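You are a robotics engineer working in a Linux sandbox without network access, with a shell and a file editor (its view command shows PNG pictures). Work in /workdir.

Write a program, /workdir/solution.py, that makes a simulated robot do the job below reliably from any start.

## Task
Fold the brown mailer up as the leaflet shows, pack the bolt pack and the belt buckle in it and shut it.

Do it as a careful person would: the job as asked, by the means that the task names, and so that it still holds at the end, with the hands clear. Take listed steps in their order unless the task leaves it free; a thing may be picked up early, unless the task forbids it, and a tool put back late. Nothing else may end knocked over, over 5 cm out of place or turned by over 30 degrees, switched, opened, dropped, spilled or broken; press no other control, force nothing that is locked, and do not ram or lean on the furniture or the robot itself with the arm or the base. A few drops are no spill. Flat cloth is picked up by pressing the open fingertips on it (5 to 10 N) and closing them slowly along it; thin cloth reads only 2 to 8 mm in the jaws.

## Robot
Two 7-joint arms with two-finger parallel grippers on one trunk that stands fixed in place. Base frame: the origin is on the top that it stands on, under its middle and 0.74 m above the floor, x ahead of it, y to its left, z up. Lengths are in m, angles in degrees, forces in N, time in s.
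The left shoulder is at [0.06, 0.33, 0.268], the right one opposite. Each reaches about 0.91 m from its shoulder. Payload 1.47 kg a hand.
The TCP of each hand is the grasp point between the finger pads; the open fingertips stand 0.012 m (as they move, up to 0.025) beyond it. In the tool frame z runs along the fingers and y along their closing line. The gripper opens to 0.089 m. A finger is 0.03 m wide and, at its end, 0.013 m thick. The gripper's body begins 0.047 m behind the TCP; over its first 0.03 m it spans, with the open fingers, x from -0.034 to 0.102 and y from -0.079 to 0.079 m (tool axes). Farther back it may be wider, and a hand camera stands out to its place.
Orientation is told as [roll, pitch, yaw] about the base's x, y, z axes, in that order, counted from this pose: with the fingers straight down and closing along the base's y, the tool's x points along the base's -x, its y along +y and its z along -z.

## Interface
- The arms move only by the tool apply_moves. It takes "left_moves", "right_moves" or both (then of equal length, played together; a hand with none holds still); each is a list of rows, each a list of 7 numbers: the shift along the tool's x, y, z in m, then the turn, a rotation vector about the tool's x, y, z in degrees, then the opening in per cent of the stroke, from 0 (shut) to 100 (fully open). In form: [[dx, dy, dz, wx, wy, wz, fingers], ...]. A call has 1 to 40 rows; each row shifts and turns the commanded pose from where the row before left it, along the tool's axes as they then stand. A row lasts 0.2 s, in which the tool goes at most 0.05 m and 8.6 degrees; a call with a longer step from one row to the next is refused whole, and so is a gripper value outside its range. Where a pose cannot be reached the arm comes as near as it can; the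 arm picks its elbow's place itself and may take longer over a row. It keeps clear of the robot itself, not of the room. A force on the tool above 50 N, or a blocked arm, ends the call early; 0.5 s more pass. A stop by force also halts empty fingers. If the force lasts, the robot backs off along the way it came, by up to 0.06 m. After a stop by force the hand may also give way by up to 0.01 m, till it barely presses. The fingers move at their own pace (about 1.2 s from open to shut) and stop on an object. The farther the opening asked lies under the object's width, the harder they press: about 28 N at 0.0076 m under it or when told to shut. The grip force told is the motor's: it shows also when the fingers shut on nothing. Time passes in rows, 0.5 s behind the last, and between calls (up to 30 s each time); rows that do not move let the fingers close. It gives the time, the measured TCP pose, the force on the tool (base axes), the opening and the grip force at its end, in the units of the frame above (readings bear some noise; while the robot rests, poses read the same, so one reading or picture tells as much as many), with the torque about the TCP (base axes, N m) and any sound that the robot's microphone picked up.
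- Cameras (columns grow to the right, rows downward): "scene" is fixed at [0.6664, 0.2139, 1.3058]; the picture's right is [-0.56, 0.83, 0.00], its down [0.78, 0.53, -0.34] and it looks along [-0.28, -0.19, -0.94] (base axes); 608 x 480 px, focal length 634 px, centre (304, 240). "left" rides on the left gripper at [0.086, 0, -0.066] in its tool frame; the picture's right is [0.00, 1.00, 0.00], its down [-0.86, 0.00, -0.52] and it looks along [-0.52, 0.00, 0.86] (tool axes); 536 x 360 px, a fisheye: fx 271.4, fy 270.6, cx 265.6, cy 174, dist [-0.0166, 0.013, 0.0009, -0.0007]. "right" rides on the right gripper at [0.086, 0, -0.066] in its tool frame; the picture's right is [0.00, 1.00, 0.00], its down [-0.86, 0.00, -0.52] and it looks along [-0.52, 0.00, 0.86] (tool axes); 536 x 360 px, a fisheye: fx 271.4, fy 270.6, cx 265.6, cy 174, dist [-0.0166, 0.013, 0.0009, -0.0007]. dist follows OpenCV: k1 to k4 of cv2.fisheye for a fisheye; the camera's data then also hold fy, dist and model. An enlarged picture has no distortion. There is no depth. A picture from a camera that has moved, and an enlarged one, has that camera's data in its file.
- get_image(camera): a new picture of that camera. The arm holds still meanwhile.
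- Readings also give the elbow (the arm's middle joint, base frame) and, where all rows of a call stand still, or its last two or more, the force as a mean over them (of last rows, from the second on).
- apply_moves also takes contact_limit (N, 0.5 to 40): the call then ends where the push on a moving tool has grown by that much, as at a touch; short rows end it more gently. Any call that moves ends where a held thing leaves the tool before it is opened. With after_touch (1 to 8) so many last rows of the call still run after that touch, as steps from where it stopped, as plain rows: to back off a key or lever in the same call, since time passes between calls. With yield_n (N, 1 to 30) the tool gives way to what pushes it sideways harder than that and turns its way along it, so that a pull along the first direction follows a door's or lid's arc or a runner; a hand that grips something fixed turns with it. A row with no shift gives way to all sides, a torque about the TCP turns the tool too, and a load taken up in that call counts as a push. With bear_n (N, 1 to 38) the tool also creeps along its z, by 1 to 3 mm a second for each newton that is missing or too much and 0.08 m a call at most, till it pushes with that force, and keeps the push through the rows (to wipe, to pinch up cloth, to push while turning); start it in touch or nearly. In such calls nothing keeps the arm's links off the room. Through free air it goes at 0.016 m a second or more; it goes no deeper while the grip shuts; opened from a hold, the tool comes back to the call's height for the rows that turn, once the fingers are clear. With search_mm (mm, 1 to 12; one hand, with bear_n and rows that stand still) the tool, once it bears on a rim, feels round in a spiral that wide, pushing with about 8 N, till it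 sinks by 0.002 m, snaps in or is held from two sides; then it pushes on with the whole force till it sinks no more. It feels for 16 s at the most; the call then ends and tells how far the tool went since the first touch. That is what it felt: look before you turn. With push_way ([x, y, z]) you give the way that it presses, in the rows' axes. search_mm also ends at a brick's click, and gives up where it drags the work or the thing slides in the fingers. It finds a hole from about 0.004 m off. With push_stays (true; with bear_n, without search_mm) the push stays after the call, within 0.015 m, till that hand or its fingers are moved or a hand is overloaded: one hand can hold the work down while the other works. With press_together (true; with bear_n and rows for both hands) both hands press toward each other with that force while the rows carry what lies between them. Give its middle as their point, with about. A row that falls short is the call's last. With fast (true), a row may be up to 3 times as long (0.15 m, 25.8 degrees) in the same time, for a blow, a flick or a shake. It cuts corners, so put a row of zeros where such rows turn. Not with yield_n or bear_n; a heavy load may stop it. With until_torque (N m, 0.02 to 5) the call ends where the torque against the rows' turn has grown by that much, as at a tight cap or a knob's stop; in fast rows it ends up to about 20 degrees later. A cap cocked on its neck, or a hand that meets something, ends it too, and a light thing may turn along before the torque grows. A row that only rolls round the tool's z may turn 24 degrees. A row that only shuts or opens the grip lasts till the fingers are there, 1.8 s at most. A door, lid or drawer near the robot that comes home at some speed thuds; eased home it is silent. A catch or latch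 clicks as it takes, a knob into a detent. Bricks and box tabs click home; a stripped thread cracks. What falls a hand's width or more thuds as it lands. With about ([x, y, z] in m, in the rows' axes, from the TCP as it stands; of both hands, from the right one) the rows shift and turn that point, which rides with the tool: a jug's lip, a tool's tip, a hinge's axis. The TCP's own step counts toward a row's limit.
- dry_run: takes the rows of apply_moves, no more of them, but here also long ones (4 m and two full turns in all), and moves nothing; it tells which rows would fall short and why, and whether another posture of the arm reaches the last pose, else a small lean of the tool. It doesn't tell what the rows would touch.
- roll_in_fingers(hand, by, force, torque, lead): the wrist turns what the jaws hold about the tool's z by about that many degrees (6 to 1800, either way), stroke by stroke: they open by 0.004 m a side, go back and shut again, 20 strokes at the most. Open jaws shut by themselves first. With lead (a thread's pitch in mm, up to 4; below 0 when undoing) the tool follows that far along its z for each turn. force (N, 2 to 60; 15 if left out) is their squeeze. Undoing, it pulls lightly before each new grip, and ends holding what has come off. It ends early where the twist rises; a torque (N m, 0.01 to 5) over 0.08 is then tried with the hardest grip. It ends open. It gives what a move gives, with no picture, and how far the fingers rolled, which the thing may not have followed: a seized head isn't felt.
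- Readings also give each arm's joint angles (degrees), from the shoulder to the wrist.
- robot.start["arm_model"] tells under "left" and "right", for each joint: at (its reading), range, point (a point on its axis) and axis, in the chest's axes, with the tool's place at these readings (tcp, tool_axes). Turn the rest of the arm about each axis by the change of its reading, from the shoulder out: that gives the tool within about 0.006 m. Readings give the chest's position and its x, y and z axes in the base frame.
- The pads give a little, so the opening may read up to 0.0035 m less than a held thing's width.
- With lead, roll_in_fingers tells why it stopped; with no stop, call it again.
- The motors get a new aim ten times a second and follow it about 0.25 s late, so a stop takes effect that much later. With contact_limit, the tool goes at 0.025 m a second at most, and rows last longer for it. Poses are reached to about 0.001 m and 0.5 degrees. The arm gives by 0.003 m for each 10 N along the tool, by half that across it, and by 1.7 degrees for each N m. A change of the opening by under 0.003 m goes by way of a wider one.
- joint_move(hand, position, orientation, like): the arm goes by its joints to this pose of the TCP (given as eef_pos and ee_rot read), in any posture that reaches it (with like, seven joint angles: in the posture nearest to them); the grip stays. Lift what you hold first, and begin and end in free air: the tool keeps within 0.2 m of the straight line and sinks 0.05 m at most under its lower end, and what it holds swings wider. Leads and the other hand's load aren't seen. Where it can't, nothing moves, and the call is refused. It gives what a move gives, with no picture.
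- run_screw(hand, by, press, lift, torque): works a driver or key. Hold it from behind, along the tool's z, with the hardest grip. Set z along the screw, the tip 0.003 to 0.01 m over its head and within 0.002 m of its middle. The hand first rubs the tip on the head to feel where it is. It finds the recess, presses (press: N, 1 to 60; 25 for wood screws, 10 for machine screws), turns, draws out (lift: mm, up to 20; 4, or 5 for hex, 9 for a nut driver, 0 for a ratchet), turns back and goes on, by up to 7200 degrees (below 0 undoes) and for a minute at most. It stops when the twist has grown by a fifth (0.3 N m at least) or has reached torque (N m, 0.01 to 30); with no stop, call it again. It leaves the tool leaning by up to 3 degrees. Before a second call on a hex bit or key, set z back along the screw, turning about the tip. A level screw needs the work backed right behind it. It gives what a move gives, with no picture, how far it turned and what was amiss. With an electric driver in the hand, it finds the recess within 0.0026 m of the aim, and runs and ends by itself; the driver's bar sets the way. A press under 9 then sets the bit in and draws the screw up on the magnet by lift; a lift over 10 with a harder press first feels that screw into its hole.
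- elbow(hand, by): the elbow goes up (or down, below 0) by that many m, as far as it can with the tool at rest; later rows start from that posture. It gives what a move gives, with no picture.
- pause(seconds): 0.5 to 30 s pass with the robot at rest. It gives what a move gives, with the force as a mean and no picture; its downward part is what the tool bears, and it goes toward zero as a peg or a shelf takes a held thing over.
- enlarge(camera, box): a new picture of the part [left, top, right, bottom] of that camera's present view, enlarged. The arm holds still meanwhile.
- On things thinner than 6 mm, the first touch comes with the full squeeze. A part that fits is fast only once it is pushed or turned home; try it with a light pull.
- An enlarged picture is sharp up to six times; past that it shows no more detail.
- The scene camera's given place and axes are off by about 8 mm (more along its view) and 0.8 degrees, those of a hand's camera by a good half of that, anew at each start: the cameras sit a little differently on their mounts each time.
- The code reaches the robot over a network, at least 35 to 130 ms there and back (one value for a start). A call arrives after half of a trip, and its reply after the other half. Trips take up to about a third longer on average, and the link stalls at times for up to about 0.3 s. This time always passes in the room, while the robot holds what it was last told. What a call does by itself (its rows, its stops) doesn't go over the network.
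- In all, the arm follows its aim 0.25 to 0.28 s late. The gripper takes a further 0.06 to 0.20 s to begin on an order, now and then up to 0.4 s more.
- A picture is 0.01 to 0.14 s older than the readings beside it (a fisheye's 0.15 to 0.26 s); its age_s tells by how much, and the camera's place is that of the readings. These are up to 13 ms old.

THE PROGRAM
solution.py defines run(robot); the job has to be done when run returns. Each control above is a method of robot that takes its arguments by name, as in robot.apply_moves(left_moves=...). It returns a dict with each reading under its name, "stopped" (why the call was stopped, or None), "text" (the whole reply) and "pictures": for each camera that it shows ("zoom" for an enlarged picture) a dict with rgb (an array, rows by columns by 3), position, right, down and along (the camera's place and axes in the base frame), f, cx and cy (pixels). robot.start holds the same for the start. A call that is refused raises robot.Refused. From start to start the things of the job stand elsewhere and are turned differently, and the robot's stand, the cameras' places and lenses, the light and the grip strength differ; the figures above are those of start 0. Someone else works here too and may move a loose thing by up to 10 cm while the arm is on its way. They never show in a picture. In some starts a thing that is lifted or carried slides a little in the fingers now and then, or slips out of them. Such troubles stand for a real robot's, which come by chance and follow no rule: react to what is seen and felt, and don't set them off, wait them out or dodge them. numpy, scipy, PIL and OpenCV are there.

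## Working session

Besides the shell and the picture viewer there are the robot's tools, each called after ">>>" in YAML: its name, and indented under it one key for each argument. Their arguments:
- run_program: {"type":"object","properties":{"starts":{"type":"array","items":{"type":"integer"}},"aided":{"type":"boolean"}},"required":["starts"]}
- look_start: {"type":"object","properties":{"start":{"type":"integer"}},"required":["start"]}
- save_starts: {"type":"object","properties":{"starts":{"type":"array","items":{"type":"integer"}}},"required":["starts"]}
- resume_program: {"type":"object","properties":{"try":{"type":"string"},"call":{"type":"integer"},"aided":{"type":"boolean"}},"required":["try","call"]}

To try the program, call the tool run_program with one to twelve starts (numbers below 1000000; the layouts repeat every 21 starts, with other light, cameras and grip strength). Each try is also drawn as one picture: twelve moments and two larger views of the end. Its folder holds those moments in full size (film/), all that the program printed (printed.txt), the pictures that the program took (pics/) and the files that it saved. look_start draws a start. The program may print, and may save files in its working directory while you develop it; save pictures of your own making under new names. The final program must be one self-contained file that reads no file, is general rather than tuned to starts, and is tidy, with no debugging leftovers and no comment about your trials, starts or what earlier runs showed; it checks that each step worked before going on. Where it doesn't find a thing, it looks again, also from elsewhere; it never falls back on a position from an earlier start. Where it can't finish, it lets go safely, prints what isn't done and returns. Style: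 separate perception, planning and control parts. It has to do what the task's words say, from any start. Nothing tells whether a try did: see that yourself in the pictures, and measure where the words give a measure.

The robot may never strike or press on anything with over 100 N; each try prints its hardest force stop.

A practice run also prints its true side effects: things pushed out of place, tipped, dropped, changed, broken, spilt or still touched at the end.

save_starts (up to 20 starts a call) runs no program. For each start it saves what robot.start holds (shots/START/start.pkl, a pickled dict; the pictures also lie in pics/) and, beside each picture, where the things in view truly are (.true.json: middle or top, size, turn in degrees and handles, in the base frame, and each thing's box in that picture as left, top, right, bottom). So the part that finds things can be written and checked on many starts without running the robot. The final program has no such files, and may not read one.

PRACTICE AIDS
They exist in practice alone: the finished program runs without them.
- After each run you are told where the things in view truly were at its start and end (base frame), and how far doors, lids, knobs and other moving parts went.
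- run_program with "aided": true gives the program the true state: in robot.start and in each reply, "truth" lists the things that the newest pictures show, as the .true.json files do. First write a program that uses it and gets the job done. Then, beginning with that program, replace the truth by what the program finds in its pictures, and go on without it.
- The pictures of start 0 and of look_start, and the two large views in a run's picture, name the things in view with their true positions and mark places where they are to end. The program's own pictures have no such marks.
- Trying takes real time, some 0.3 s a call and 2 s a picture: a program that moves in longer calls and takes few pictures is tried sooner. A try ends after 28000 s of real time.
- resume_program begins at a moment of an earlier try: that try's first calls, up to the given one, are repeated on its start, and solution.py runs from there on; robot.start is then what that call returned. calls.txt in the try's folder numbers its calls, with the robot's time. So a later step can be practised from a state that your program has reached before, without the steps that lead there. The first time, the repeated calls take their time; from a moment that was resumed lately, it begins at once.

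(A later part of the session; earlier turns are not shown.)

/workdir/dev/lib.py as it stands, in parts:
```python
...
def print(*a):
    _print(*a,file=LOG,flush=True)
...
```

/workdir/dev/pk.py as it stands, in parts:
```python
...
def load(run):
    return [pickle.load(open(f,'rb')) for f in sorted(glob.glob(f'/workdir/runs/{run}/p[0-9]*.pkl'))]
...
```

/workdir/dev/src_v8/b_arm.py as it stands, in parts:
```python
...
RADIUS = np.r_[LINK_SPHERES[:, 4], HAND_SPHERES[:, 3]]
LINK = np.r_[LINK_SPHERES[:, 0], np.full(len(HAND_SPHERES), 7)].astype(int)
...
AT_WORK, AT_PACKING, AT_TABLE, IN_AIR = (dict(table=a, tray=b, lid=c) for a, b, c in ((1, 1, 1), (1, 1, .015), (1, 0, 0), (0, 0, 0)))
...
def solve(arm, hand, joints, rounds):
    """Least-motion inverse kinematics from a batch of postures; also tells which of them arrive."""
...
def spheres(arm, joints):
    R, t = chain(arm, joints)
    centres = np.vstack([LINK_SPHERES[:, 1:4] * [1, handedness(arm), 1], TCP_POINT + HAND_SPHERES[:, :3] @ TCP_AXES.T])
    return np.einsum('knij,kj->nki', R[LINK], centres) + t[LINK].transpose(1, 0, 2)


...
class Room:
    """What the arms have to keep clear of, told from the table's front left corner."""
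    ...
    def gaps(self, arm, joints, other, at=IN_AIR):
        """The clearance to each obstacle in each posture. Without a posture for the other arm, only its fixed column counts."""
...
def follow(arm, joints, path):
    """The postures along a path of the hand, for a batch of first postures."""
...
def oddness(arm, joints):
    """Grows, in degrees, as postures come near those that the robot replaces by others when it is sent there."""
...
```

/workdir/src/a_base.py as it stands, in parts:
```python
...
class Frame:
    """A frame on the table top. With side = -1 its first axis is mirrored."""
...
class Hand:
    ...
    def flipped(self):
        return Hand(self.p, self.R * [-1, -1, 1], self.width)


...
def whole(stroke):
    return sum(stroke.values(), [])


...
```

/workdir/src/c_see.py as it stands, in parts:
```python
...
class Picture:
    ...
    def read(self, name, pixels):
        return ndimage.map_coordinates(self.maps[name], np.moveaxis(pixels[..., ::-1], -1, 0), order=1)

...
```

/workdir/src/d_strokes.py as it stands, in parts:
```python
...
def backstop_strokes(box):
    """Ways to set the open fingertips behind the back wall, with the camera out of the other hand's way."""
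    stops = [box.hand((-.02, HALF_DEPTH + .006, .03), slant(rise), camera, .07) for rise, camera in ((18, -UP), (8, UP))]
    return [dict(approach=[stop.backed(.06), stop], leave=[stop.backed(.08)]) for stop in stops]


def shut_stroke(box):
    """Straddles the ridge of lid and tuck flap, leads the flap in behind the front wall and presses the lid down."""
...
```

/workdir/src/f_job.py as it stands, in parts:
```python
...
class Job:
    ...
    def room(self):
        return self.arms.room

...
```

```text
truly, at the end (base frame, m): brown mailer middle [0.257, 0.007, 0.002], turned -60.0 degrees; bolt pack middle [0.289, -0.015, 0.012], turned 92.0 degrees; brown mailer inside top [0.26, 0.009, 0.003], turned -60.0 degrees; belt buckle middle [0.121, 0.217, 0.011], turned -165.0 degrees; brown mailer tuck flap middle [0.359, 0.067, 0.177], turned to 60.6 degrees (shut 90.0, open 0.0); brown mailer lid middle [0.34, 0.056, 0.108], turned to -32.4 degrees (shut 90.0, open 0.0); brown mailer right lid wing middle [0.393, -0.035, 0.108], turned to -0.1 degrees (shut 90.0, open 0.0); brown mailer left lid wing middle [0.284, 0.115, 0.122], turned to 95.0 degrees (shut 90.0, open 0.0); brown mailer right wall top middle [0.303, -0.071, 0.064], turned to 91.1 degrees (shut 90.0, open 0.0); brown mailer back wall middle [0.308, 0.037, 0.033], turned to 84.8 degrees (shut 90.0, open 0.0); brown mailer right back ear middle [0.332, -0.053, 0.034], turned to 89.5 degrees (shut 90.0, open 0.0); brown mailer right inner wall middle [0.301, -0.067, 0.033], turned to 88.2 degrees (shut 90.0, open 0.0); brown mailer left wall top middle [0.212, 0.085, 0.064], turned to 92.1 degrees (shut 90.0, open 0.0); brown mailer right outer wall middle [0.304, -0.074, 0.033], turned to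 89.5 degrees (shut 90.0, open 0.0); brown mailer front wall middle [0.208, -0.022, 0.033], turned to 88.5 degrees (shut 90.0, open 0.0); brown mailer left inner wall middle [0.213, 0.082, 0.033], turned to 87.3 degrees (shut 90.0, open 0.0)
truly, parts that move: brown mailer left inner wall turns from 90 (shut) to 0 (open) degrees: 0 at the start, 0 to 109.7 on the way, 87.3 at the end; brown mailer left wall top turns from 90 (shut) to 0 (open) degrees: 0 at the start, 0 to 98.4 on the way, 92.1 at the end; brown mailer left front ear turns from 90 (shut) to 0 (open) degrees: -0 at the start, -0 to 154.1 on the way, 89.5 at the end; brown mailer left outer wall turns from 90 (shut) to 0 (open) degrees: -0 at the start, -0.4 to 90.5 on the way, 89.5 at the end; brown mailer left back ear turns from 90 (shut) to 0 (open) degrees: 0 at the start, -10.2 to 148.2 on the way, 89.5 at the end; brown mailer front wall turns from 90 (shut) to 0 (open) degrees: 0 at the start, 0 to 130 on the way, 88.5 at the end; brown mailer left lid wing turns from 90 (shut) to 0 (open) degrees: 0 at the start, -3.5 to 159.5 on the way, 95 at the end; brown mailer back wall turns from 90 (shut) to 0 (open) degrees: -0 at the start, -0 to 146.3 on the way, 84.8 at the end
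Trouble in packing the bolt pack: emulated slip
Trouble in packing the bolt pack: the bolt pack is out of reach
Trouble in packing the bolt pack: the bolt pack is out of reach
Trouble in packing the bolt pack: the bolt pack is out of reach
Trouble in packing the bolt pack: the bolt pack is out of reach
Not done: packing the bolt pack, packing the belt buckle, folding the second wing, shutting the lid.

start 112: the program ran to its end; ended at 1629 s after 746 calls; force stops 0; side effects: none; picture: runs/070_start112/film.png
truly, at the start (base frame, m): brown mailer middle [0.201, -0.053, 0.002], turned 63.0 degrees; bolt pack middle [0.26, -0.307, 0.009], turned -1.0 degrees; brown mailer inside top [0.197, -0.051, 0.003], turned 63.0 degrees; belt buckle middle [0.184, 0.317, 0.011], turned -91.0 degrees; brown mailer right inner wall middle [0.29, 0.12, 0.002], turned to 0.0 degrees (shut 90.0, open 0.0); brown mailer right front ear middle [0.331, 0.01, 0.002], turned to -0.0 degrees (shut 90.0, open 0.0); brown mailer right wall top middle [0.274, 0.09, 0.002], turned to 0.0 degrees (shut 90.0, open 0.0); brown mailer right outer wall middle [0.258, 0.059, 0.002], turned to -0.0 degrees (shut 90.0, open 0.0); brown mailer left front ear middle [0.225, -0.195, 0.002], turned to -0.0 degrees (shut 90.0, open 0.0); brown mailer front wall middle [0.279, -0.093, 0.002], turned to 0.0 degrees (shut 90.0, open 0.0); brown mailer right back ear middle [0.176, 0.089, 0.002], turned to 0.0 degrees (shut 90.0, open 0.0); brown mailer left outer wall middle [0.144, -0.164, 0.002], turned to -0.0 degrees (shut 90.0, open 0.0); brown mailer left wall top middle [0.128, -0.195, 0.002], turned to 0.0 degrees (shut 90.0, open 0.0); brown mailer left inner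 wall middle [0.112, -0.225, 0.002], turned to 0.0 degrees (shut 90.0, open 0.0); memory key middle [0.28, -0.519, 0.014], turned 82.0 degrees; brown mailer right lid wing middle [0.094, 0.121, 0.002], turned to 0.0 degrees (shut 90.0, open 0.0)
truly, at the end (base frame, m): brown mailer middle [0.274, -0.074, 0.002], turned -62.0 degrees; bolt pack middle [0.293, -0.095, 0.012], turned -153.0 degrees; brown mailer inside top [0.277, -0.073, 0.003], turned -62.0 degrees; belt buckle middle [0.262, -0.055, 0.025], turned -152.0 degrees; brown mailer right wall top middle [0.316, -0.154, 0.064], turned to 91.4 degrees (shut 90.0, open 0.0); brown mailer right back ear middle [0.345, -0.138, 0.033], turned to 89.5 degrees (shut 90.0, open 0.0); brown mailer right outer wall middle [0.318, -0.157, 0.033], turned to 89.5 degrees (shut 90.0, open 0.0); brown mailer right lid wing middle [0.315, -0.142, 0.042], turned to 96.7 degrees (shut 90.0, open 0.0); brown mailer right inner wall middle [0.315, -0.15, 0.033], turned to 88.0 degrees (shut 90.0, open 0.0); brown mailer right front ear middle [0.288, -0.169, 0.033], turned to 89.5 degrees (shut 90.0, open 0.0); brown mailer lid middle [0.278, -0.072, 0.065], turned to 92.7 degrees (shut 90.0, open 0.0); brown mailer back wall middle [0.325, -0.047, 0.033], turned to 87.1 degrees (shut 90.0, open 0.0); brown mailer tuck flap middle [0.228, -0.099, 0.037], turned to 86.3 degrees (shut 90.0, open 0.0); brown mailer front wall middle [0.223, -0.102, 0.033], turned to 87.6 degrees (shut 90.0, open 0.0); memory key middle [0.28, -0.519, 0.014], turned 82.0 degrees; brown mailer left back ear middle [0.26, 0.021, 0.033], turned to 89.5 degrees (shut 90.0, open 0.0)
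truly, parts that move: brown mailer right inner wall turns from 90 (shut) to 0 (open) degrees: 0 at the start, 0 to 109.6 on the way, 88 at the end; brown mailer right front ear turns from 90 (shut) to 0 (open) degrees: -0 at the start, -0 to 152.1 on the way, 89.5 at the end; brown mailer right wall top turns from 90 (shut) to 0 (open) degrees: 0 at the start, 0 to 99.4 on the way, 91.4 at the end; brown mailer right outer wall turns from 90 (shut) to 0 (open) degrees: -0 at the start, -0 to 90.4 on the way, 89.5 at the end; brown mailer left front ear turns from 90 (shut) to 0 (open) degrees: -0 at the start, -0 to 152.6 on the way, 89.5 at the end; brown mailer front wall turns from 90 (shut) to 0 (open) degrees: 0 at the start, 0 to 129.9 on the way, 87.6 at the end; brown mailer right back ear turns from 90 (shut) to 0 (open) degrees: 0 at the start, -27.8 to 148.6 on the way, 89.5 at the end; brown mailer left outer wall turns from 90 (shut) to 0 (open) degrees: -0 at the start, -0.3 to 90.4 on the way, 89.5 at the end
Trouble in packing the belt buckle: emulated slip
the left hand has met something in its way
the left hand has met something in its way
the left hand has met something in its way
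the left hand has met something in its way
the left hand has met something in its way
the left hand has met something in its way
the left hand has met something in its way
Trouble in folding the second wing: the mailer does not come to its work place
the left hand has met something in its way
the left hand has met something in its way
the left hand has met something in its way
the left hand has met something in its way
the left hand has met something in its way
the left hand has met something in its way
the left hand has met something in its way
Trouble in folding the second wing: the mailer does not come to its work place
the left hand has met something in its way
the left hand has met something in its way
the left hand has met something in its way
the left hand has met something in its way
the left hand has met something in its way
The mailer is folded, packed and shut.

start 113: the program ran to its end; ended at 1415 s after 698 calls; force stops 0; side effects: none; picture: runs/070_start113/film.png
truly, at the start (base frame, m): brown mailer middle [0.197, -0.045, 0.002], turned 60.0 degrees; bolt pack middle [0.203, -0.331, 0.009], turned -33.0 degrees; brown mailer inside top [0.194, -0.043, 0.003], turned 60.0 degrees; belt buckle middle [0.197, 0.354, 0.011], turned -173.0 degrees; brown mailer left front ear middle [0.216, -0.187, 0.002], turned to -0.0 degrees (shut 90.0, open 0.0); brown mailer front wall middle [0.274, -0.088, 0.002], turned to 0.0 degrees (shut 90.0, open 0.0); brown mailer right inner wall middle [0.293, 0.124, 0.002], turned to 0.0 degrees (shut 90.0, open 0.0); brown mailer right front ear middle [0.33, 0.012, 0.002], turned to -0.0 degrees (shut 90.0, open 0.0); brown mailer right wall top middle [0.276, 0.094, 0.002], turned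 to 0.0 degrees (shut 90.0, open 0.0); brown mailer right outer wall middle [0.259, 0.064, 0.002], turned to -0.0 degrees (shut 90.0, open 0.0); brown mailer left outer wall middle [0.136, -0.153, 0.002], turned to -0.0 degrees (shut 90.0, open 0.0); brown mailer left wall top middle [0.118, -0.184, 0.002], turned to 0.0 degrees (shut 90.0, open 0.0); brown mailer right back ear middle [0.179, 0.098, 0.002], turned to -0.0 degrees (shut 90.0, open 0.0); brown mailer left inner wall middle [0.101, -0.213, 0.002], turned to 0.0 degrees (shut 90.0, open 0.0); memory key middle [0.28, -0.519, 0.014], turned 82.0 degrees; switch slider middle [0.205, -0.519, 0.017], turned 102.0 degrees
truly, at the end (base frame, m): brown mailer middle [0.28, 0.164, 0.002], turned -61.0 degrees; bolt pack middle [0.282, 0.076, 0.074], turned -154.0 degrees; brown mailer inside top [0.283, 0.166, 0.003], turned -61.0 degrees; belt buckle middle [0.197, 0.354, 0.011], turned -173.0 degrees; brown mailer tuck flap middle [0.382, 0.219, 0.178], turned to 60.5 degrees (shut 90.0, open 0.0); brown mailer right wall top middle [0.323, 0.084, 0.064], turned to 91.1 degrees (shut 90.0, open 0.0); brown mailer right lid wing middle [0.414, 0.117, 0.109], turned to 0.0 degrees (shut 90.0, open 0.0); brown mailer right outer wall middle [0.325, 0.081, 0.033], turned to 89.5 degrees (shut 90.0, open 0.0); brown mailer right inner wall middle [0.321, 0.088, 0.033], turned to 88.2 degrees (shut 90.0, open 0.0); brown mailer left lid wing middle [0.309, 0.271, 0.122], turned to 93.6 degrees (shut 90.0, open 0.0); brown mailer lid middle [0.363, 0.209, 0.108], turned to -32.1 degrees (shut 90.0, open 0.0); brown mailer front wall middle [0.23, 0.136, 0.033], turned to 88.9 degrees (shut 90.0, open 0.0);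 brown mailer back wall middle [0.332, 0.192, 0.033], turned to 85.2 degrees (shut 90.0, open 0.0); brown mailer left wall top middle [0.237, 0.243, 0.064], turned to 91.7 degrees (shut 90.0, open 0.0); brown mailer left back ear middle [0.267, 0.259, 0.034], turned to 89.5 degrees (shut 90.0, open 0.0); brown mailer left inner wall middle [0.239, 0.24, 0.033], turned to 87.6 degrees (shut 90.0, open 0.0)
truly, parts that move: brown mailer left front ear turns from 90 (shut) to 0 (open) degrees: -0 at the start, -0 to 152.8 on the way, 89.5 at the end; brown mailer front wall turns from 90 (shut) to 0 (open) degrees: 0 at the start, 0 to 129.3 on the way, 88.9 at the end; brown mailer right inner wall turns from 90 (shut) to 0 (open) degrees: 0 at the start, 0 to 109.4 on the way, 88.2 at the end; brown mailer right front ear turns from 90 (shut) to 0 (open) degrees: -0 at the start, -0 to 153.1 on the way, 89.5 at the end; brown mailer right wall top turns from 90 (shut) to 0 (open) degrees: 0 at the start, 0 to 99.1 on the way, 91.1 at the end; brown mailer right outer wall turns from 90 (shut) to 0 (open) degrees: -0 at the start, -0 to 90.5 on the way, 89.5 at the end; brown mailer left outer wall turns from 90 (shut) to 0 (open) degrees: -0 at the start, -0 to 90.5 on the way, 89.5 at the end; brown mailer left wall top turns from 90 (shut) to 0 (open) degrees: 0 at the start, 0 to 98.6 on the way, 91.7 at the end
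Trouble in locking the second side wall: the right hand has not got the rolled side wall
Trouble in packing the bolt pack: emulated slip
Trouble in packing the bolt pack: the mailer does not come to its work place
Trouble in packing the bolt pack: the bolt pack is no longer where it was
Trouble in packing the bolt pack: the bolt pack is no longer where it was
Trouble in packing the bolt pack: the mailer does not come to its work place
Not done: packing the bolt pack, packing the belt buckle, folding the second wing, shutting the lid.

start 114: the simulator could not run this start; take another

start 115: the program ran to its end; ended at 1400 s after 670 calls; force stops 0; side effects: none; picture: runs/070_start115/film.png
truly, at the start (base frame, m): brown mailer middle [0.235, -0.067, 0.002], turned 105.0 degrees; bolt pack middle [0.194, -0.363, 0.009], turned 16.0 degrees; brown mailer inside top [0.231, -0.068, 0.003], turned 105.0 degrees; belt buckle middle [0.225, 0.334, 0.011], turned -168.0 degrees; brown mailer left inner wall middle [0.285, -0.254, 0.002], turned to 0.0 degrees (shut 90.0, open 0.0); brown mailer left wall top middle [0.277, -0.221, 0.002], turned to 0.0 degrees (shut 90.0, open 0.0); brown mailer left front ear middle [0.348, -0.155, 0.002], turned to -0.0 degrees (shut 90.0, open 0.0); brown mailer left outer wall middle [0.267, -0.187, 0.002], turned to -0.0 degrees (shut 90.0, open 0.0); brown mailer right front ear middle [0.288, 0.067, 0.002], turned to -0.0 degrees (shut 90.0, open 0.0); brown mailer front wall middle [0.319, -0.044, 0.002], turned to 0.0 degrees (shut 90.0, open 0.0); brown mailer left back ear middle [0.181, -0.2, 0.002], turned to 0.0 degrees (shut 90.0, open 0.0); brown mailer right outer wall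 middle [0.202, 0.054, 0.002], turned to -0.0 degrees (shut 90.0, open 0.0); brown mailer right wall top middle [0.193, 0.088, 0.002], turned to 0.0 degrees (shut 90.0, open 0.0); brown mailer right inner wall middle [0.184, 0.121, 0.002], turned to 0.0 degrees (shut 90.0, open 0.0); brown mailer left lid wing middle [0.094, -0.214, 0.002], turned to 0.0 degrees (shut 90.0, open 0.0); brown mailer back wall middle [0.15, -0.09, 0.002], turned to -0.0 degrees (shut 90.0, open 0.0)
truly, at the end (base frame, m): brown mailer middle [0.276, -0.071, 0.002], turned -63.0 degrees; bolt pack middle [0.295, -0.091, 0.012], turned -157.0 degrees; brown mailer inside top [0.279, -0.069, 0.003], turned -63.0 degrees; belt buckle middle [0.265, -0.041, 0.014], turned -152.0 degrees; brown mailer right wall top middle [0.317, -0.151, 0.065], turned to 88.9 degrees (shut 90.0, open 0.0); brown mailer right back ear middle [0.347, -0.135, 0.033], turned to 89.5 degrees (shut 90.0, open 0.0); brown mailer right outer wall middle [0.319, -0.154, 0.033], turned to 89.5 degrees (shut 90.0, open 0.0); brown mailer right lid wing middle [0.317, -0.139, 0.042], turned to 96.3 degrees (shut 90.0, open 0.0); brown mailer right inner wall middle [0.315, -0.148, 0.034], turned to 90.5 degrees (shut 90.0, open 0.0); brown mailer right front ear middle [0.288, -0.166, 0.033], turned to 89.5 degrees (shut 90.0, open 0.0); brown mailer lid middle [0.281, -0.068, 0.065], turned to 93.7 degrees (shut 90.0, open 0.0); brown mailer back wall middle [0.328, -0.044, 0.033], turned to 85.7 degrees (shut 90.0, open 0.0); brown mailer tuck flap middle [0.23, -0.095, 0.038], turned to 85.0 degrees (shut 90.0, open 0.0); brown mailer front wall middle [0.224, -0.098, 0.033], turned to 87.3 degrees (shut 90.0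, open 0.0); brown mailer left back ear middle [0.264, 0.025, 0.033], turned to 89.5 degrees (shut 90.0, open 0.0); brown mailer left wall top middle [0.234, 0.009, 0.064], turned to 91.9 degrees (shut 90.0, open 0.0)
truly, parts that move: brown mailer left inner wall turns from 90 (shut) to 0 (open) degrees: 0 at the start, 0 to 108.9 on the way, 87.4 at the end; brown mailer left wall top turns from 90 (shut) to 0 (open) degrees: 0 at the start, 0 to 98.1 on the way, 91.9 at the end; brown mailer left front ear turns from 90 (shut) to 0 (open) degrees: -0 at the start, -0 to 151.1 on the way, 89.5 at the end; brown mailer left outer wall turns from 90 (shut) to 0 (open) degrees: -0 at the start, -0.2 to 90.4 on the way, 89.5 at the end; brown mailer right front ear turns from 90 (shut) to 0 (open) degrees: -0 at the start, -0 to 151.7 on the way, 89.5 at the end; brown mailer front wall turns from 90 (shut) to 0 (open) degrees: 0 at the start, 0 to 130.2 on the way, 87.3 at the end; brown mailer left back ear turns from 90 (shut) to 0 (open) degrees: 0 at the start, -10.9 to 147.9 on the way, 89.5 at the end; brown mailer right outer wall turns from 90 (shut) to 0 (open) degrees: -0 at the start, -0 to 90.5 on the way, 89.5 at the end
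Trouble in packing the belt buckle: emulated slip
Trouble in packing the belt buckle: the right hand has not got the belt buckle
Trouble in packing the belt buckle: emulated slip
The mailer is folded, packed and shut.

start 116: the program ran to its end; ended at 1114 s after 541 calls; force stops 0; side effects: none; picture: runs/070_start116/film.png
truly, at the start (base frame, m): brown mailer middle [0.238, 0.043, 0.002], turned 63.0 degrees; bolt pack middle [0.139, -0.243, 0.009], turned 129.0 degrees; brown mailer inside top [0.234, 0.045, 0.003], turned 63.0 degrees; belt buckle middle [0.179, 0.375, 0.011], turned -35.0 degrees; brown mailer right inner wall middle [0.326, 0.216, 0.002], turned to 0.0 degrees (shut 90.0, open 0.0); brown mailer right wall top middle [0.311, 0.185, 0.002], turned to 0.0 degrees (shut 90.0, open 0.0); brown mailer right front ear middle [0.367, 0.106, 0.002], turned to -0.0 degrees (shut 90.0, open 0.0); brown mailer right outer wall middle [0.295, 0.154, 0.002], turned to -0.0 degrees (shut 90.0, open 0.0); brown mailer front wall middle [0.316, 0.003, 0.002], turned to 0.0 degrees (shut 90.0, open 0.0); brown mailer left front ear middle [0.262, -0.099, 0.002], turned to -0.0 degrees (shut 90.0, open 0.0); brown mailer right back ear middle [0.213, 0.185, 0.002], turned to 0.0 degrees (shut 90.0, open 0.0); brown mailer left outer wall middle [0.181, -0.068, 0.002], turned to -0.0 degrees (shut 90.0, open 0.0); brown mailer left wall top middle [0.165, -0.099, 0.002], turned to 0.0 degrees (shut 90.0, open 0.0); brown mailer left inner wall middle [0.149, -0.13, 0.002], turned to 0.0 degrees (shut 90.0, open 0.0); brown mailer right lid wing middle [0.13, 0.217, 0.002], turned to 0.0 degrees (shut 90.0, open 0.0); brown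 mailer back wall middle [0.159, 0.083, 0.002], turned to -0.0 degrees (shut 90.0, open 0.0)
truly, at the end (base frame, m): brown mailer middle [0.267, -0.076, 0.002], turned -62.0 degrees; belt buckle middle [0.253, -0.035, 0.014], turned -147.0 degrees; memory key middle [0.28, -0.419, 0.014], turned 82.0 degrees; brown mailer right wall top middle [0.309, -0.156, 0.065], turned to 91.0 degrees (shut 90.0, open 0.0); memory key middle [0.28, -0.477, 0.014], turned 86.0 degrees; brown mailer right outer wall middle [0.31, -0.159, 0.033], turned to 89.5 degrees (shut 90.0, open 0.0); brown mailer right lid wing middle [0.308, -0.144, 0.042], turned to 97.0 degrees (shut 90.0, open 0.0); memory key middle [0.28, -0.535, 0.014], turned 90.0 degrees; switch slider middle [0.205, -0.419, 0.017], turned 102.0 degrees; switch slider middle [0.205, -0.477, 0.017], turned 96.0 degrees; brown mailer lid middle [0.272, -0.074, 0.065], turned to 93.2 degrees (shut 90.0, open 0.0); switch slider middle [0.205, -0.535, 0.017], turned 90.0 degrees; brown mailer left wall top middle [0.225, 0.004, 0.064], turned to 92.2 degrees (shut 90.0, open 0.0); brown mailer back wall middle [0.319, -0.049, 0.033], turned to 86.5 degrees (shut 90.0, open 0.0); brown mailer front wall middle [0.215, -0.103, 0.033], turned to 87.1 degrees (shut 90.0, open 0.0); brown mailer left outer wall middle [0.223, 0.007, 0.033], turned to 89.5 degrees (shut 90.0, open 0.0)
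truly, parts that move: brown mailer right inner wall turns from 90 (shut) to 0 (open) degrees: 0 at the start, 0 to 109.6 on the way, 88.4 at the end; brown mailer right wall top turns from 90 (shut) to 0 (open) degrees: 0 at the start, 0 to 99.1 on the way, 91 at the end; brown mailer right front ear turns from 90 (shut) to 0 (open) degrees: -0 at the start, -0 to 152.7 on the way, 89.5 at the end; brown mailer right outer wall turns from 90 (shut) to 0 (open) degrees: -0 at the start, -0 to 90.5 on the way, 89.5 at the end; brown mailer front wall turns from 90 (shut) to 0 (open) degrees: 0 at the start, 0 to 129.6 on the way, 87.1 at the end; brown mailer left front ear turns from 90 (shut) to 0 (open) degrees: -0 at the start, -0 to 153.3 on the way, 89.5 at the end; brown mailer right back ear turns from 90 (shut) to 0 (open) degrees: 0 at the start, -26.6 to 149.3 on the way, 89.5 at the end; brown mailer left outer wall turns from 90 (shut) to 0 (open) degrees: -0 at the start, -1.2 to 90.5 on the way, 89.5 at the end
Trouble in packing the bolt pack: emulated slip
Trouble in packing the bolt pack: the left arm did not get through: stopped in row 4 (left hand): the arm was blocked; the commanded pose is now the measured one
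Trouble in packing the bolt pack: the bolt pack is no longer where it was
Trouble in packing the belt buckle: emulated slip
Trouble in shutting the lid: the right arm did not get through: it fell short
Trouble in shutting the lid: the right arm finds no way to its work
The mailer is folded, packed and shut.

start 118: the program ran to its end; ended at 896 s after 423 calls; force stops 0; side effects: none; picture: runs/070_start118/film.png
truly, at the start (base frame, m): brown mailer middle [0.225, 0.038, 0.002], turned 70.0 degrees; bolt pack middle [0.26, -0.265, 0.009], turned -48.0 degrees; brown mailer inside top [0.222, 0.04, 0.003], turned 70.0 degrees; belt buckle middle [0.306, 0.333, 0.011], turned 110.0 degrees; brown mailer right inner wall middle [0.293, 0.221, 0.002], turned to 0.0 degrees (shut 90.0, open 0.0); brown mailer right front ear middle [0.346, 0.116, 0.002], turned to -0.0 degrees (shut 90.0, open 0.0); brown mailer right wall top middle [0.281, 0.188, 0.002], turned to 0.0 degrees (shut 90.0, open 0.0); brown mailer right outer wall middle [0.269, 0.156, 0.002], turned to -0.0 degrees (shut 90.0, open 0.0); brown mailer right back ear middle [0.184, 0.176, 0.002], turned to 0.0 degrees (shut 90.0, open 0.0); brown mailer front wall middle [0.308, 0.008, 0.002], turned to 0.0 degrees (shut 90.0, open 0.0); brown mailer left front ear middle [0.267, -0.099, 0.002], turned to -0.0 degrees (shut 90.0, open 0.0); brown mailer left outer wall middle [0.182, -0.079, 0.002], turned to -0.0 degrees (shut 90.0, open 0.0); brown mailer left wall top middle [0.17, -0.112, 0.002], turned to 0.0 degrees (shut 90.0, open 0.0); brown mailer back wall middle [0.143, 0.069, 0.002], turned to -0.0 degrees (shut 90.0, open 0.0); brown mailer right lid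 wing middle [0.098, 0.198, 0.002], turned to 0.0 degrees (shut 90.0, open 0.0); brown mailer left inner wall middle [0.158, -0.144, 0.002], turned to 0.0 degrees (shut 90.0, open 0.0)
truly, at the end (base frame, m): brown mailer middle [0.278, -0.031, 0.002], turned -62.0 degrees; brown mailer inside top [0.281, -0.029, 0.003], turned -62.0 degrees; belt buckle middle [0.258, 0.004, 0.014], turned -154.0 degrees; brown mailer right wall top middle [0.32, -0.111, 0.064], turned to 91.6 degrees (shut 90.0, open 0.0); brown mailer right outer wall middle [0.322, -0.114, 0.033], turned to 89.5 degrees (shut 90.0, open 0.0); brown mailer right lid wing middle [0.319, -0.099, 0.042], turned to 97.0 degrees (shut 90.0, open 0.0); brown mailer right inner wall middle [0.318, -0.107, 0.033], turned to 87.7 degrees (shut 90.0, open 0.0); memory key middle [0.28, -0.469, 0.014], turned 82.0 degrees; brown mailer lid middle [0.282, -0.029, 0.065], turned to 93.1 degrees (shut 90.0, open 0.0); brown mailer left back ear middle [0.265, 0.064, 0.033], turned to 89.5 degrees (shut 90.0, open 0.0); brown mailer left wall top middle [0.236, 0.049, 0.065], turned to 90.7 degrees (shut 90.0, open 0.0); brown mailer back wall middle [0.329, -0.004, 0.033], turned to 86.7 degrees (shut 90.0, open 0.0); brown mailer left lid wing middle [0.244, 0.043, 0.042], turned to 93.3 degrees (shut 90.0, open 0.0); brown mailer left outer wall middle [0.234, 0.052, 0.033], turned to 89.5 degrees (shut 90.0, open 0.0); brown mailer tuck flap middle [0.232, -0.055, 0.037], turned to 85.8 degrees (shut 90.0, open 0.0); brown mailer left inner wall middle [0.237, 0.045, 0.033], turned to 88.6 degrees (shut 90.0, open 0.0)
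truly, parts that move: brown mailer right inner wall turns from 90 (shut) to 0 (open) degrees: 0 at the start, 0 to 109.3 on the way, 87.7 at the end; brown mailer right front ear turns from 90 (shut) to 0 (open) degrees: -0 at the start, -0 to 153.8 on the way, 89.5 at the end; brown mailer right wall top turns from 90 (shut) to 0 (open) degrees: 0 at the start, 0 to 99.7 on the way, 91.6 at the end; brown mailer right outer wall turns from 90 (shut) to 0 (open) degrees: -0 at the start, -0 to 90.4 on the way, 89.5 at the end; brown mailer right back ear turns from 90 (shut) to 0 (open) degrees: 0 at the start, -27 to 148.1 on the way, 89.5 at the end; brown mailer front wall turns from 90 (shut) to 0 (open) degrees: 0 at the start, 0 to 129.9 on the way, 87.3 at the end; brown mailer left front ear turns from 90 (shut) to 0 (open) degrees: -0 at the start, -0 to 152.4 on the way, 89.5 at the end; brown mailer left outer wall turns from 90 (shut) to 0 (open) degrees: -0 at the start, -0.9 to 90.4 on the way, 89.5 at the end
Trouble in packing the belt buckle: emulated slip
The mailer is folded, packed and shut.
```

```bash
cd /workdir; v(){ echo "== $1"; sed -n '/EMULATED/,$p' runs/070_start$1/log.txt | grep -v "fit p\|prepare \|DEV\|ROUTE\|STOP\|^ *t[0-9]* [lr] .* F\[.*w0\.[0-9]* *\(M[-0-9.,]*\)\? *$" | sed 's/ fw=.*//; s/  */ /g' | cut -c1-150 | head -$2; }; v 109 22; v 110 30; v 111 10;  v 113 14
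```

```text
== 109
EMULATED DROP at [ 0.09 -0.033 0.114] aimed u 0.089
 t739 r carry<fetch F[ 0 -1 0] w0.0579 pack[0.347, -0.213, 0.009]y-155t180 M0.291,-0.069,-60 
 AFTER M0.291,-0.069,-60 
 LIES bolt pack [ 0.152 -0.023 0.009] yaw -94 tilt 180
 LIES belt buckle [-0.355 0.195 0.011] yaw 16 tilt 0
TROUBLE Trouble('emulated slip')
 SEEN p39 [ 0.2919 -0.0685 -60.6916] err [ 0.9 0.5 -0.7]
STEP 14 packing the bolt pack t746 
 SEEN p55 bolt pack [ 0.3074 -0.1475 209.4917] 0.0 [0] err [-39.6 65.5 4.5] False
 t834 r hold_at<make_room F[ 0 0 -1] w0.0027 M0.290,-0.070,-61 tilt3 
 t838 r hold_at<make_room F[0 0 0] w0.0027 M0.292,0.012,-61 tilt1 
 t840 r hold_at<make_room F[0 0 0] w0.0397 M0.290,0.012,-61 l=-32 
 SEEN p56 [ 0.2909 0.0113 -61.2337] err [ 0.9 -0.7 -0.2]
 t857 l hold_at<make_room F[ 0 -1 -1] w0.0030 M0.288,0.010,-61 tilt3 
 SEEN p57 [ 0.2913 0.0124 -61.4333] err [ 1.3 0.4 -0.4]
 t863 l let_go<make_room F[ 0 -1 -1] w0.0030 M0.290,0.011,-61 tilt3 
 SEEN p58 [ 0.2895 0.0102 -61.7152] err [ 1.5 0.2 -0.7]
 SEEN p59 bolt pack [ 0.3476 -0.2143 205.8951] 0.0 [1] err [ 0.6 -1.3 0.9] True
TROUBLE Trouble('the bolt pack is no longer where it was')
 SEEN p61 [ 0.2907 0.0101 -60.9671] err [2.7 0.1 0. ]
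STEP 14 packing the bolt pack t895 
 SEEN p77 bolt pack [ 0.3476 -0.2143 205.8951] 0.0 [1] err [ 0.6 -1.3 0.9] False
== 110
EMULATED DROP at [ 0.12 -0.05 0.114] aimed u 0.109
 t682 r carry<fetch F[-1 0 0] w0.0579 pack[0.305, -0.199, 0.009]y-149t0 M0.291,-0.070,-60 
 AFTER M0.291,-0.070,-60 
 LIES bolt pack [ 0.119 -0.051 0.009] yaw -88 tilt 0
 LIES belt buckle [-0.292 0.102 0.011] yaw -95 tilt 0
TROUBLE Trouble('emulated slip')
 SEEN p34 [ 0.2914 -0.0701 -60.9384] err [ 0.4 -0.1 -0.9]
STEP 14 packing the bolt pack t689 
 SEEN p35 bolt pack [ 0.3031 -0.1984 210.8232] 0.0 [0] err [-1.9 0.6 -0.2] True
 t707 r hold_at<make_room F[ 0 0 -1] w0.0026 M0.288,-0.072,-61 tilt3 
 t711 r hold_at<make_room F[ 0 0 -1] w0.0026 M0.291,0.011,-61 tilt1 
 t713 r hold_at<make_room F[1 0 0] w0.0401 M0.290,0.009,-61 l=-32 
 SEEN p36 [ 0.2905 0.0093 -62.1039] err [ 0.5 0.3 -1.1]
 t729 r hold_at<make_room F[0 0 1] w0.0029 M0.287,0.008,-62 tilt3 
 t730 r hold_at<make_room F[ 0 -1 0] w0.0029 M0.291,0.010,-62 tilt1 
 SEEN p37 [ 0.2884 0.0093 -62.9539] err [ 0.4 0.3 -1. ]
 t751 l hold_at<make_room F[1 0 0] w0.0027 M0.287,0.007,-63 tilt3 
 t752 l hold_at<make_room F[ 1 -1 -1] w0.0027 M0.289,0.009,-63 tilt1 
 SEEN p38 [ 0.2903 0.0105 -63.5913] err [ 1.3 1.5 -0.6]
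 t756 l let_go<make_room F[0 0 1] w0.0027 M0.289,0.009,-63 tilt2 
 SEEN p39 [ 0.2887 0.0085 -63.7546] err [ 1.7 0.5 -0.8]
 SEEN p40 bolt pack [ 0.3045 -0.1992 210.9514] 0.0 [0] err [-0.5 -0.2 -0. ] True
 t786 l carry<fetch F[-1 0 -1] w0.0449 pack[0.306, -0.2, 0.009]y-150t0 M0.287,0.008,-63 
EMULATED DROP at [ 0.046 -0.009 0.114] aimed u 0.044
 t793 l carry<fetch F[0 1 0] w0.0581 pack[0.298, -0.049, 0.012]y-154t0 M0.287,0.008,-63 
 AFTER M0.287,0.008,-63 
 LIES bolt pack [ 0.056 -0.017 0.012] yaw -90 tilt 0
 LIES belt buckle [-0.225 0.056 0.011] yaw -92 tilt 0
TROUBLE Trouble('emulated slip')
 SEEN p42 [ 0.2882 0.0082 -64.3542] err [ 1.2 0.2 -1.4]
== 111
EMULATED DROP at [ 0.06 -0.017 0.114] aimed u 0.045
 t811 l carry<fetch F[0 0 0] w0.0582 pack[0.303, -0.09, 0.037]y82t124 M0.261,-0.071,-60 
 AFTER M0.261,-0.071,-60 
 LIES bolt pack [0.039 0.028 0.037] yaw 142 tilt 124
 LIES belt buckle [-0.318 0.023 0.011] yaw -105 tilt 0
TROUBLE Trouble('emulated slip')
 SEEN p40 [ 0.2605 -0.07 -60.0887] err [-0.5 1. -0.1]
STEP 14 packing the bolt pack t819 
 SEEN p56 bolt pack [ 0.2748 -0.1134 209.8276] 0.0 [0] err [-28.2 -23.4 127.8] False
 t919 r hold_at<make_room F[0 0 0] w0.0029 pack[0.298, -0.093, 0.041]y86t123 M0.258,-0.073,-60 tilt3 
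== 113
EMULATED DROP at [ 0.078 -0.027 0.112] aimed u 0.064
 t833 l carry<fetch F[-1 0 0] w0.0584 pack[0.301, -0.156, 0.074]y-152t3 M0.290,-0.070,-60 
 AFTER M0.290,-0.070,-60 
 LIES bolt pack [ 0.081 -0.032 0.074] yaw -91 tilt 3
 LIES belt buckle [-0.415 0.126 0.011] yaw -112 tilt 0
TROUBLE Trouble('emulated slip')
 SEEN p42 [ 0.2882 -0.0699 -60.2045] err [-1.8 0.1 -0.2]
STEP 14 packing the bolt pack t844 
 SEEN p45 bolt pack [ 0.2932 -0.1869 211.4339] 0.0 [0] err [ -7.8 -30.9 3.4] True
 t886 r hold_at<make_room F[-1 0 1] w0.0030 pack[0.293, -0.16, 0.075]y-151t5 M0.285,-0.072,-60 tilt4 
 t889 r hold_at<make_room F[ 0 0 -2] w0.0030 pack[0.3, -0.077, 0.076]y-151t3 M0.288,0.009,-60 
 t892 r hold_at<make_room F[0 1 0] w0.0401 pack[0.297, -0.078, 0.074]y-151t3 M0.286,0.008,-60 
 SEEN p46 [ 0.2851 0.0089 -60.1598] err [-0.9 0.9 -0.2]
 SWING Refused('it found no way there; nothing moved')
```

```bash
cd /workdir; c(){ grep -v "fit p" | sed 's/ fw=.*\/.*//; s/  */ /g' | cut -c1-190; }; echo == 116; grep -B9 -A3 -m1 "TROUBLE.*blocked" runs/070_start116/log.txt | c; sed -n '/STEP 17/,$p' runs/070_start116/log.txt | c | head -30; echo == 113; grep -B9 -m1 "TROUBLE" runs/070_start113/log.txt | c; echo == 108;  grep -B7 -m1 "TROUBLE" runs/070_start108/log.txt | c; echo == 115;  grep -B7 "TROUBLE.*not got" runs/070_start115/log.txt | c
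```

```text
== 116
 SEEN p39 [ 0.2915 0.0124 -61.0854] err [ 0.5 2.4 -0.1]
 t774 l let_go<make_room F[-1 1 -1] w0.0028 M0.292,0.010,-61 tilt2 
 t776 l let_go<make_room F[ 0 -1 1] w0.0556 M0.290,0.009,-61 
 STOP stopped in row 4 (left hand): the arm was blocked; the commanded pose is now the measured one
 t778 l let_go<make_room F[0 0 0] w0.0556 M0.290,0.009,-61 the left arm did not get through: stopped in row 4 (left hand): the arm was blocked; the commanded pose is now the measured one
 DEV [ -46. 72. 93. 164. -104. 65. -116.] [ -56. 77. 116. 169. -83. 71. -122.] [ -78. 46. 132. 171. -66. 37. -130.] J4max 169
 NEAR -0.004 [ -78. 46. 132. 171. -66. 37. -130.]
TROUBLE Trouble('the left arm did not get through: stopped in row 4 (left hand): the arm was blocked; the commanded pose is now the measured one')
 t779 r prepare pictures<find_mailer [-91 30 141 130 -11 66 137]
STEP 17 shutting the lid t1039 
 t1045 l go_to<prepare F[ 0 0 -1] w0.0703 M0.281,-0.068,-62 
 t1045 l prepare shut<f [ 46 58 -36 88 65 117 18]
 t1047 l shut<f F[1 1 1] w0.0703 pack[0.295, -0.091, 0.012]y26t180 buckle[0.262, -0.031, 0.014]y-146t0 M0.276,-0.071,-62 
 t1053 r go_to<prepare F[0 0 0] w0.0851 pack[0.294, -0.091, 0.012]y26t180 M0.276,-0.071,-62 
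 DRY 17 [ 5. 16. 41. 105. 1. 95. -70.] right hand would fall short: row 2, 3, 4, 5 (row 2: the arm would meet the other arm; short by 0.06 m and 0.0 degrees; another posture of the arm reach
 t1053 r prepare shut<f [ 5 16 41 105 1 95 -70]
 SHORT right hand out of reach, approached as far as the arm can: row 2 (row 2: the arm would meet the other arm; short by 0.012 m and 0.0 degrees)
 t1054 r shut<f F[ 1 0 -1] w0.0851 M0.276,-0.071,-62 the right arm did not get through: it fell short
TROUBLE Trouble('the right arm did not get through: it fell short')
 t1055 l withdraw<recover F[0 0 0] w0.0819 M0.276,-0.071,-62 
 t1057 l withdraw<recover F[ 0 -1 1] w0.0819 M0.276,-0.071,-62 
 t1061 r prepare pictures<find_mailer [ -14 -30 0 151 42 81 -126]
 SEEN p54 [ 0.2738 -0.0705 -62.459 ] err [-2.2 0.5 -0.5]
STEP 17 shutting the lid t1062 
 t1064 l go_to<prepare F[ 0 -1 0] w0.0699 M0.276,-0.071,-62 
 t1064 l prepare shut<f [ 44 56 -32 89 64 114 19]
 t1066 l shut<f F[1 0 1] w0.0699 pack[0.291, -0.094, 0.012]y27t180 buckle[0.258, -0.033, 0.014]y-146t0 M0.272,-0.073,-62 
 SWING Refused('it found no way there; nothing moved')
 OFF t1069 r goal [-32. 21. 55. 92. -24. 96. -61.] [-23. 37. 80. 105. -17. 98. -51.] [-32. 21. 55. 92. -24. 96. -61.] moved 0.339 gap 0.180 #7 odd 1
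 SWING Refused('it found no way there; nothing moved')
 OFF t1069 r goal [-32. 21. 55. 92. -24. 96. -61.] [-23. 39. 82. 105. -18. 98. -49.] [-32. 21. 55. 92. -24. 96. -61.] moved 0.339 gap 0.180 #7 odd 1
 SWING Refused('it found no way there; nothing moved')
 OFF t1069 r goal [-32. 21. 55. 92. -24. 96. -61.] [-24. 42. 84. 105. -21. 99. -47.] [-32. 21. 55. 92. -24. 96. -61.] moved 0.339 gap 0.180 #7 odd 3
 SWING Refused('it found no way there; nothing moved')
 OFF t1069 r goal [-32. 21. 55. 92. -24. 96. -61.] [-24. 43. 85. 105. -21. 100. -46.] [-32. 21. 55. 92. -24. 96. -61.] moved 0.339 gap 0.180 #7 odd 4
 SWING Refused('it found no way there; nothing moved')
 OFF t1069 r goal [-32. 21. 55. 92. -24. 96. -61.] [-24. 44. 85. 105. -22. 100. -46.] [-32. 21. 55. 92. -24. 96. -61.] moved 0.339 gap 0.180 #7 odd 4
 t1069 r prepare shut<f the right arm finds no way to its work
TROUBLE NoWay('the right arm finds no way to its work')
== 113
 SEEN p27 [ 0.2737 -0.0834 147.2168] err [-2.3 -0.4 0.2]
STEP 10 locking the second side wall t530 
 t534 r prepare roll_wall<f [-23 44 30 89 8 91 -53]
 t538 r roll_wall<f F[ 0 0 -1] w0.0000 M0.276,-0.083,147 tilt1 low=3 lwt=2 
 t543 r roll_wall<f F[3 0 3] w0.0278 M0.275,-0.083,147 tilt1 lbe=91 liw=11 low=90 lwt=48 
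 t545 r roll_wall<f F[ 1 -5 13] w0.0187 M0.275,-0.083,147 liw=9 lwt=94 
 t552 r roll_wall<f F[ 1 0 -1] w0.0280 M0.276,-0.083,147 tilt1 liw=3 lwt=70 
 t555 r roll_wall<f F[0 0 2] w0.0335 M0.276,-0.083,147 tilt1 bw=86 liw=53 lwt=99 
 t558 r roll_wall<f F[ 1 -2 -2] w0.0132 M0.277,-0.084,147 tilt2 liw=104 lwt=71 
TROUBLE Trouble('the right hand has not got the rolled side wall')
== 108
 t719 l prepare park<prepare_past [-62 -27 49 126 21 74 -23]
 t728 r go_to<prepare F[ 0 -1 0] w0.0744 M0.259,-0.071,-60 
 t728 r prepare prepare_past<hover [ 57 -44 -63 152 135 -60 -14]
 t731 r carry<fetch F[ 0 0 -1] w0.0744 pack[0.27, -0.385, 0.009]y-143t0 M0.259,-0.071,-60 
 t732 r reach<carry F[ 0 -1 0] w0.0744 pack[0.272, -0.382, 0.009]y-143t0 M0.259,-0.071,-60 
 t734 r carry<fetch F[0 0 0] w0.0001 M0.259,-0.071,-60 
TROUBLE Trouble('the right hand has not got the bolt pack')
== 115
 t1015 r go_to<prepare F[1 0 0] w0.0739 M0.288,-0.154,-61 
 t1015 r prepare prepare_past<hover [ -25 34 100 137 -41 57 -108]
 t1018 r carry<fetch F[ 0 0 -1] w0.0739 buckle[0.197, 0.122, 0.011]y-143t180 M0.288,-0.154,-61 
 t1020 r reach<carry F[0 0 0] w0.0739 buckle[0.191, 0.152, 0.011]y-144t180 M0.288,-0.154,-61 
 t1022 r carry<fetch F[1 0 0] w0.0000 M0.288,-0.154,-61 
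TROUBLE Trouble('the right hand has not got the belt buckle')
```

```bash
cd /workdir; export OMP_NUM_THREADS=1 OPENBLAS_NUM_THREADS=1; cat > dev/t101.py <<'E'
exec(open('/workdir/dev/off.py').read())
s=pickle.load(open(sorted(glob.glob('/workdir/runs/070_start116/s17_*.pkl'))[0],'rb')); box=Frame(*s['mailer'][:3]); room=Room(*s['room'])
st=shut_stroke(box); path=[h.flipped() for h in whole(st)]
for ql in([46,58,-36,88,65,117,18],[-4,57,32,91,26,88,41]):
    ql=np.array(ql,float); b=backstop_strokes(box)[0]['approach']; ql=follow('left',solve('left',b[0],ql,30)[0],b)[0][-1,0]
    T=follow('right',np.array([5,16,41,105,1,95,-70.]),path)[0][:,0]; A=spheres('right',T); B=spheres('left',ql)[0]
    for k in(0,1,2,3,5):
        D=np.linalg.norm(A[k][:,None]-B[None],axis=2)-RADIUS[:,None]-RADIUS; i,j=np.unravel_index(D.argmin(),D.shape); print(k,'%.3f'%D.min(),i,LINK[i],j,LINK[j],end=' | ')
    print(room.gaps('left',ql,None,AT_WORK)[:,0].round(3).min(),oddness('left',ql))
E
python3 dev/t101.py; for f in runs/06[24]_*/log.txt runs/070*/log.txt; do grep -A7 "prepare roll_wall" $f | awk 'NR%9==7 || NR%9==8' | grep -o "w0.0[01][0-9]*" ; done | sort | uniq -c | tr '\n' ' '; grep -h "l prepare shut" runs/070*/log.txt | cut -c20-; grep -h "r prepare shut" runs/070*/log.txt | cut -c20-
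```

```text
0 0.020 30 6 20 4 | 1 0.020 29 6 20 4 | 2 0.022 29 6 20 4 | 3 0.048 28 6 19 4 | 5 0.042 43 7 43 7 | 0.037 [0.]
0 0.054 43 7 40 7 | 1 0.041 34 7 40 7 | 2 0.032 34 7 40 7 | 3 0.050 34 7 40 7 | 5 0.042 43 7 43 7 | 0.037 [0.]
      1 w0.0088       3 w0.0090       2 w0.0091       1 w0.0092       5 w0.0093      13 w0.0094      17 w0.0095      19 w0.0096      21 w0.0097       7 w0.0098       2 w0.0099       3 w0.0100       1 w0.0101       3 w0.0104       2 w0.0106       1 w0.0109       1 w0.0110       1 w0.0132 hut<f [ 0 54 25 93 32 89 37]
hut<f [-4 55 31 93 28 87 40]
hut<f [ 0 55 26 91 30 90 39]
hut<f [ 46  58 -36  88  65 117  18]
hut<f [ 44  56 -32  89  64 114  19]
hut<f [ 42  55 -28  90  61 112  20]
ut<f [-6 53 28 95 26 90 37]
hut<f [ -3  18  51 105  -2  95 -67]
hut<f [ -3  17  50 106  -1  95 -68]
hut<f [ -1  17  48 105  -1  95 -68]
hut<f [  5  16  41 105   1  95 -70]
hut<f the right arm finds no way to its work
hut<f [-23  35  80 106 -16  97 -52]
ut<f [ 18  20  32  98   2  96 -67]
```

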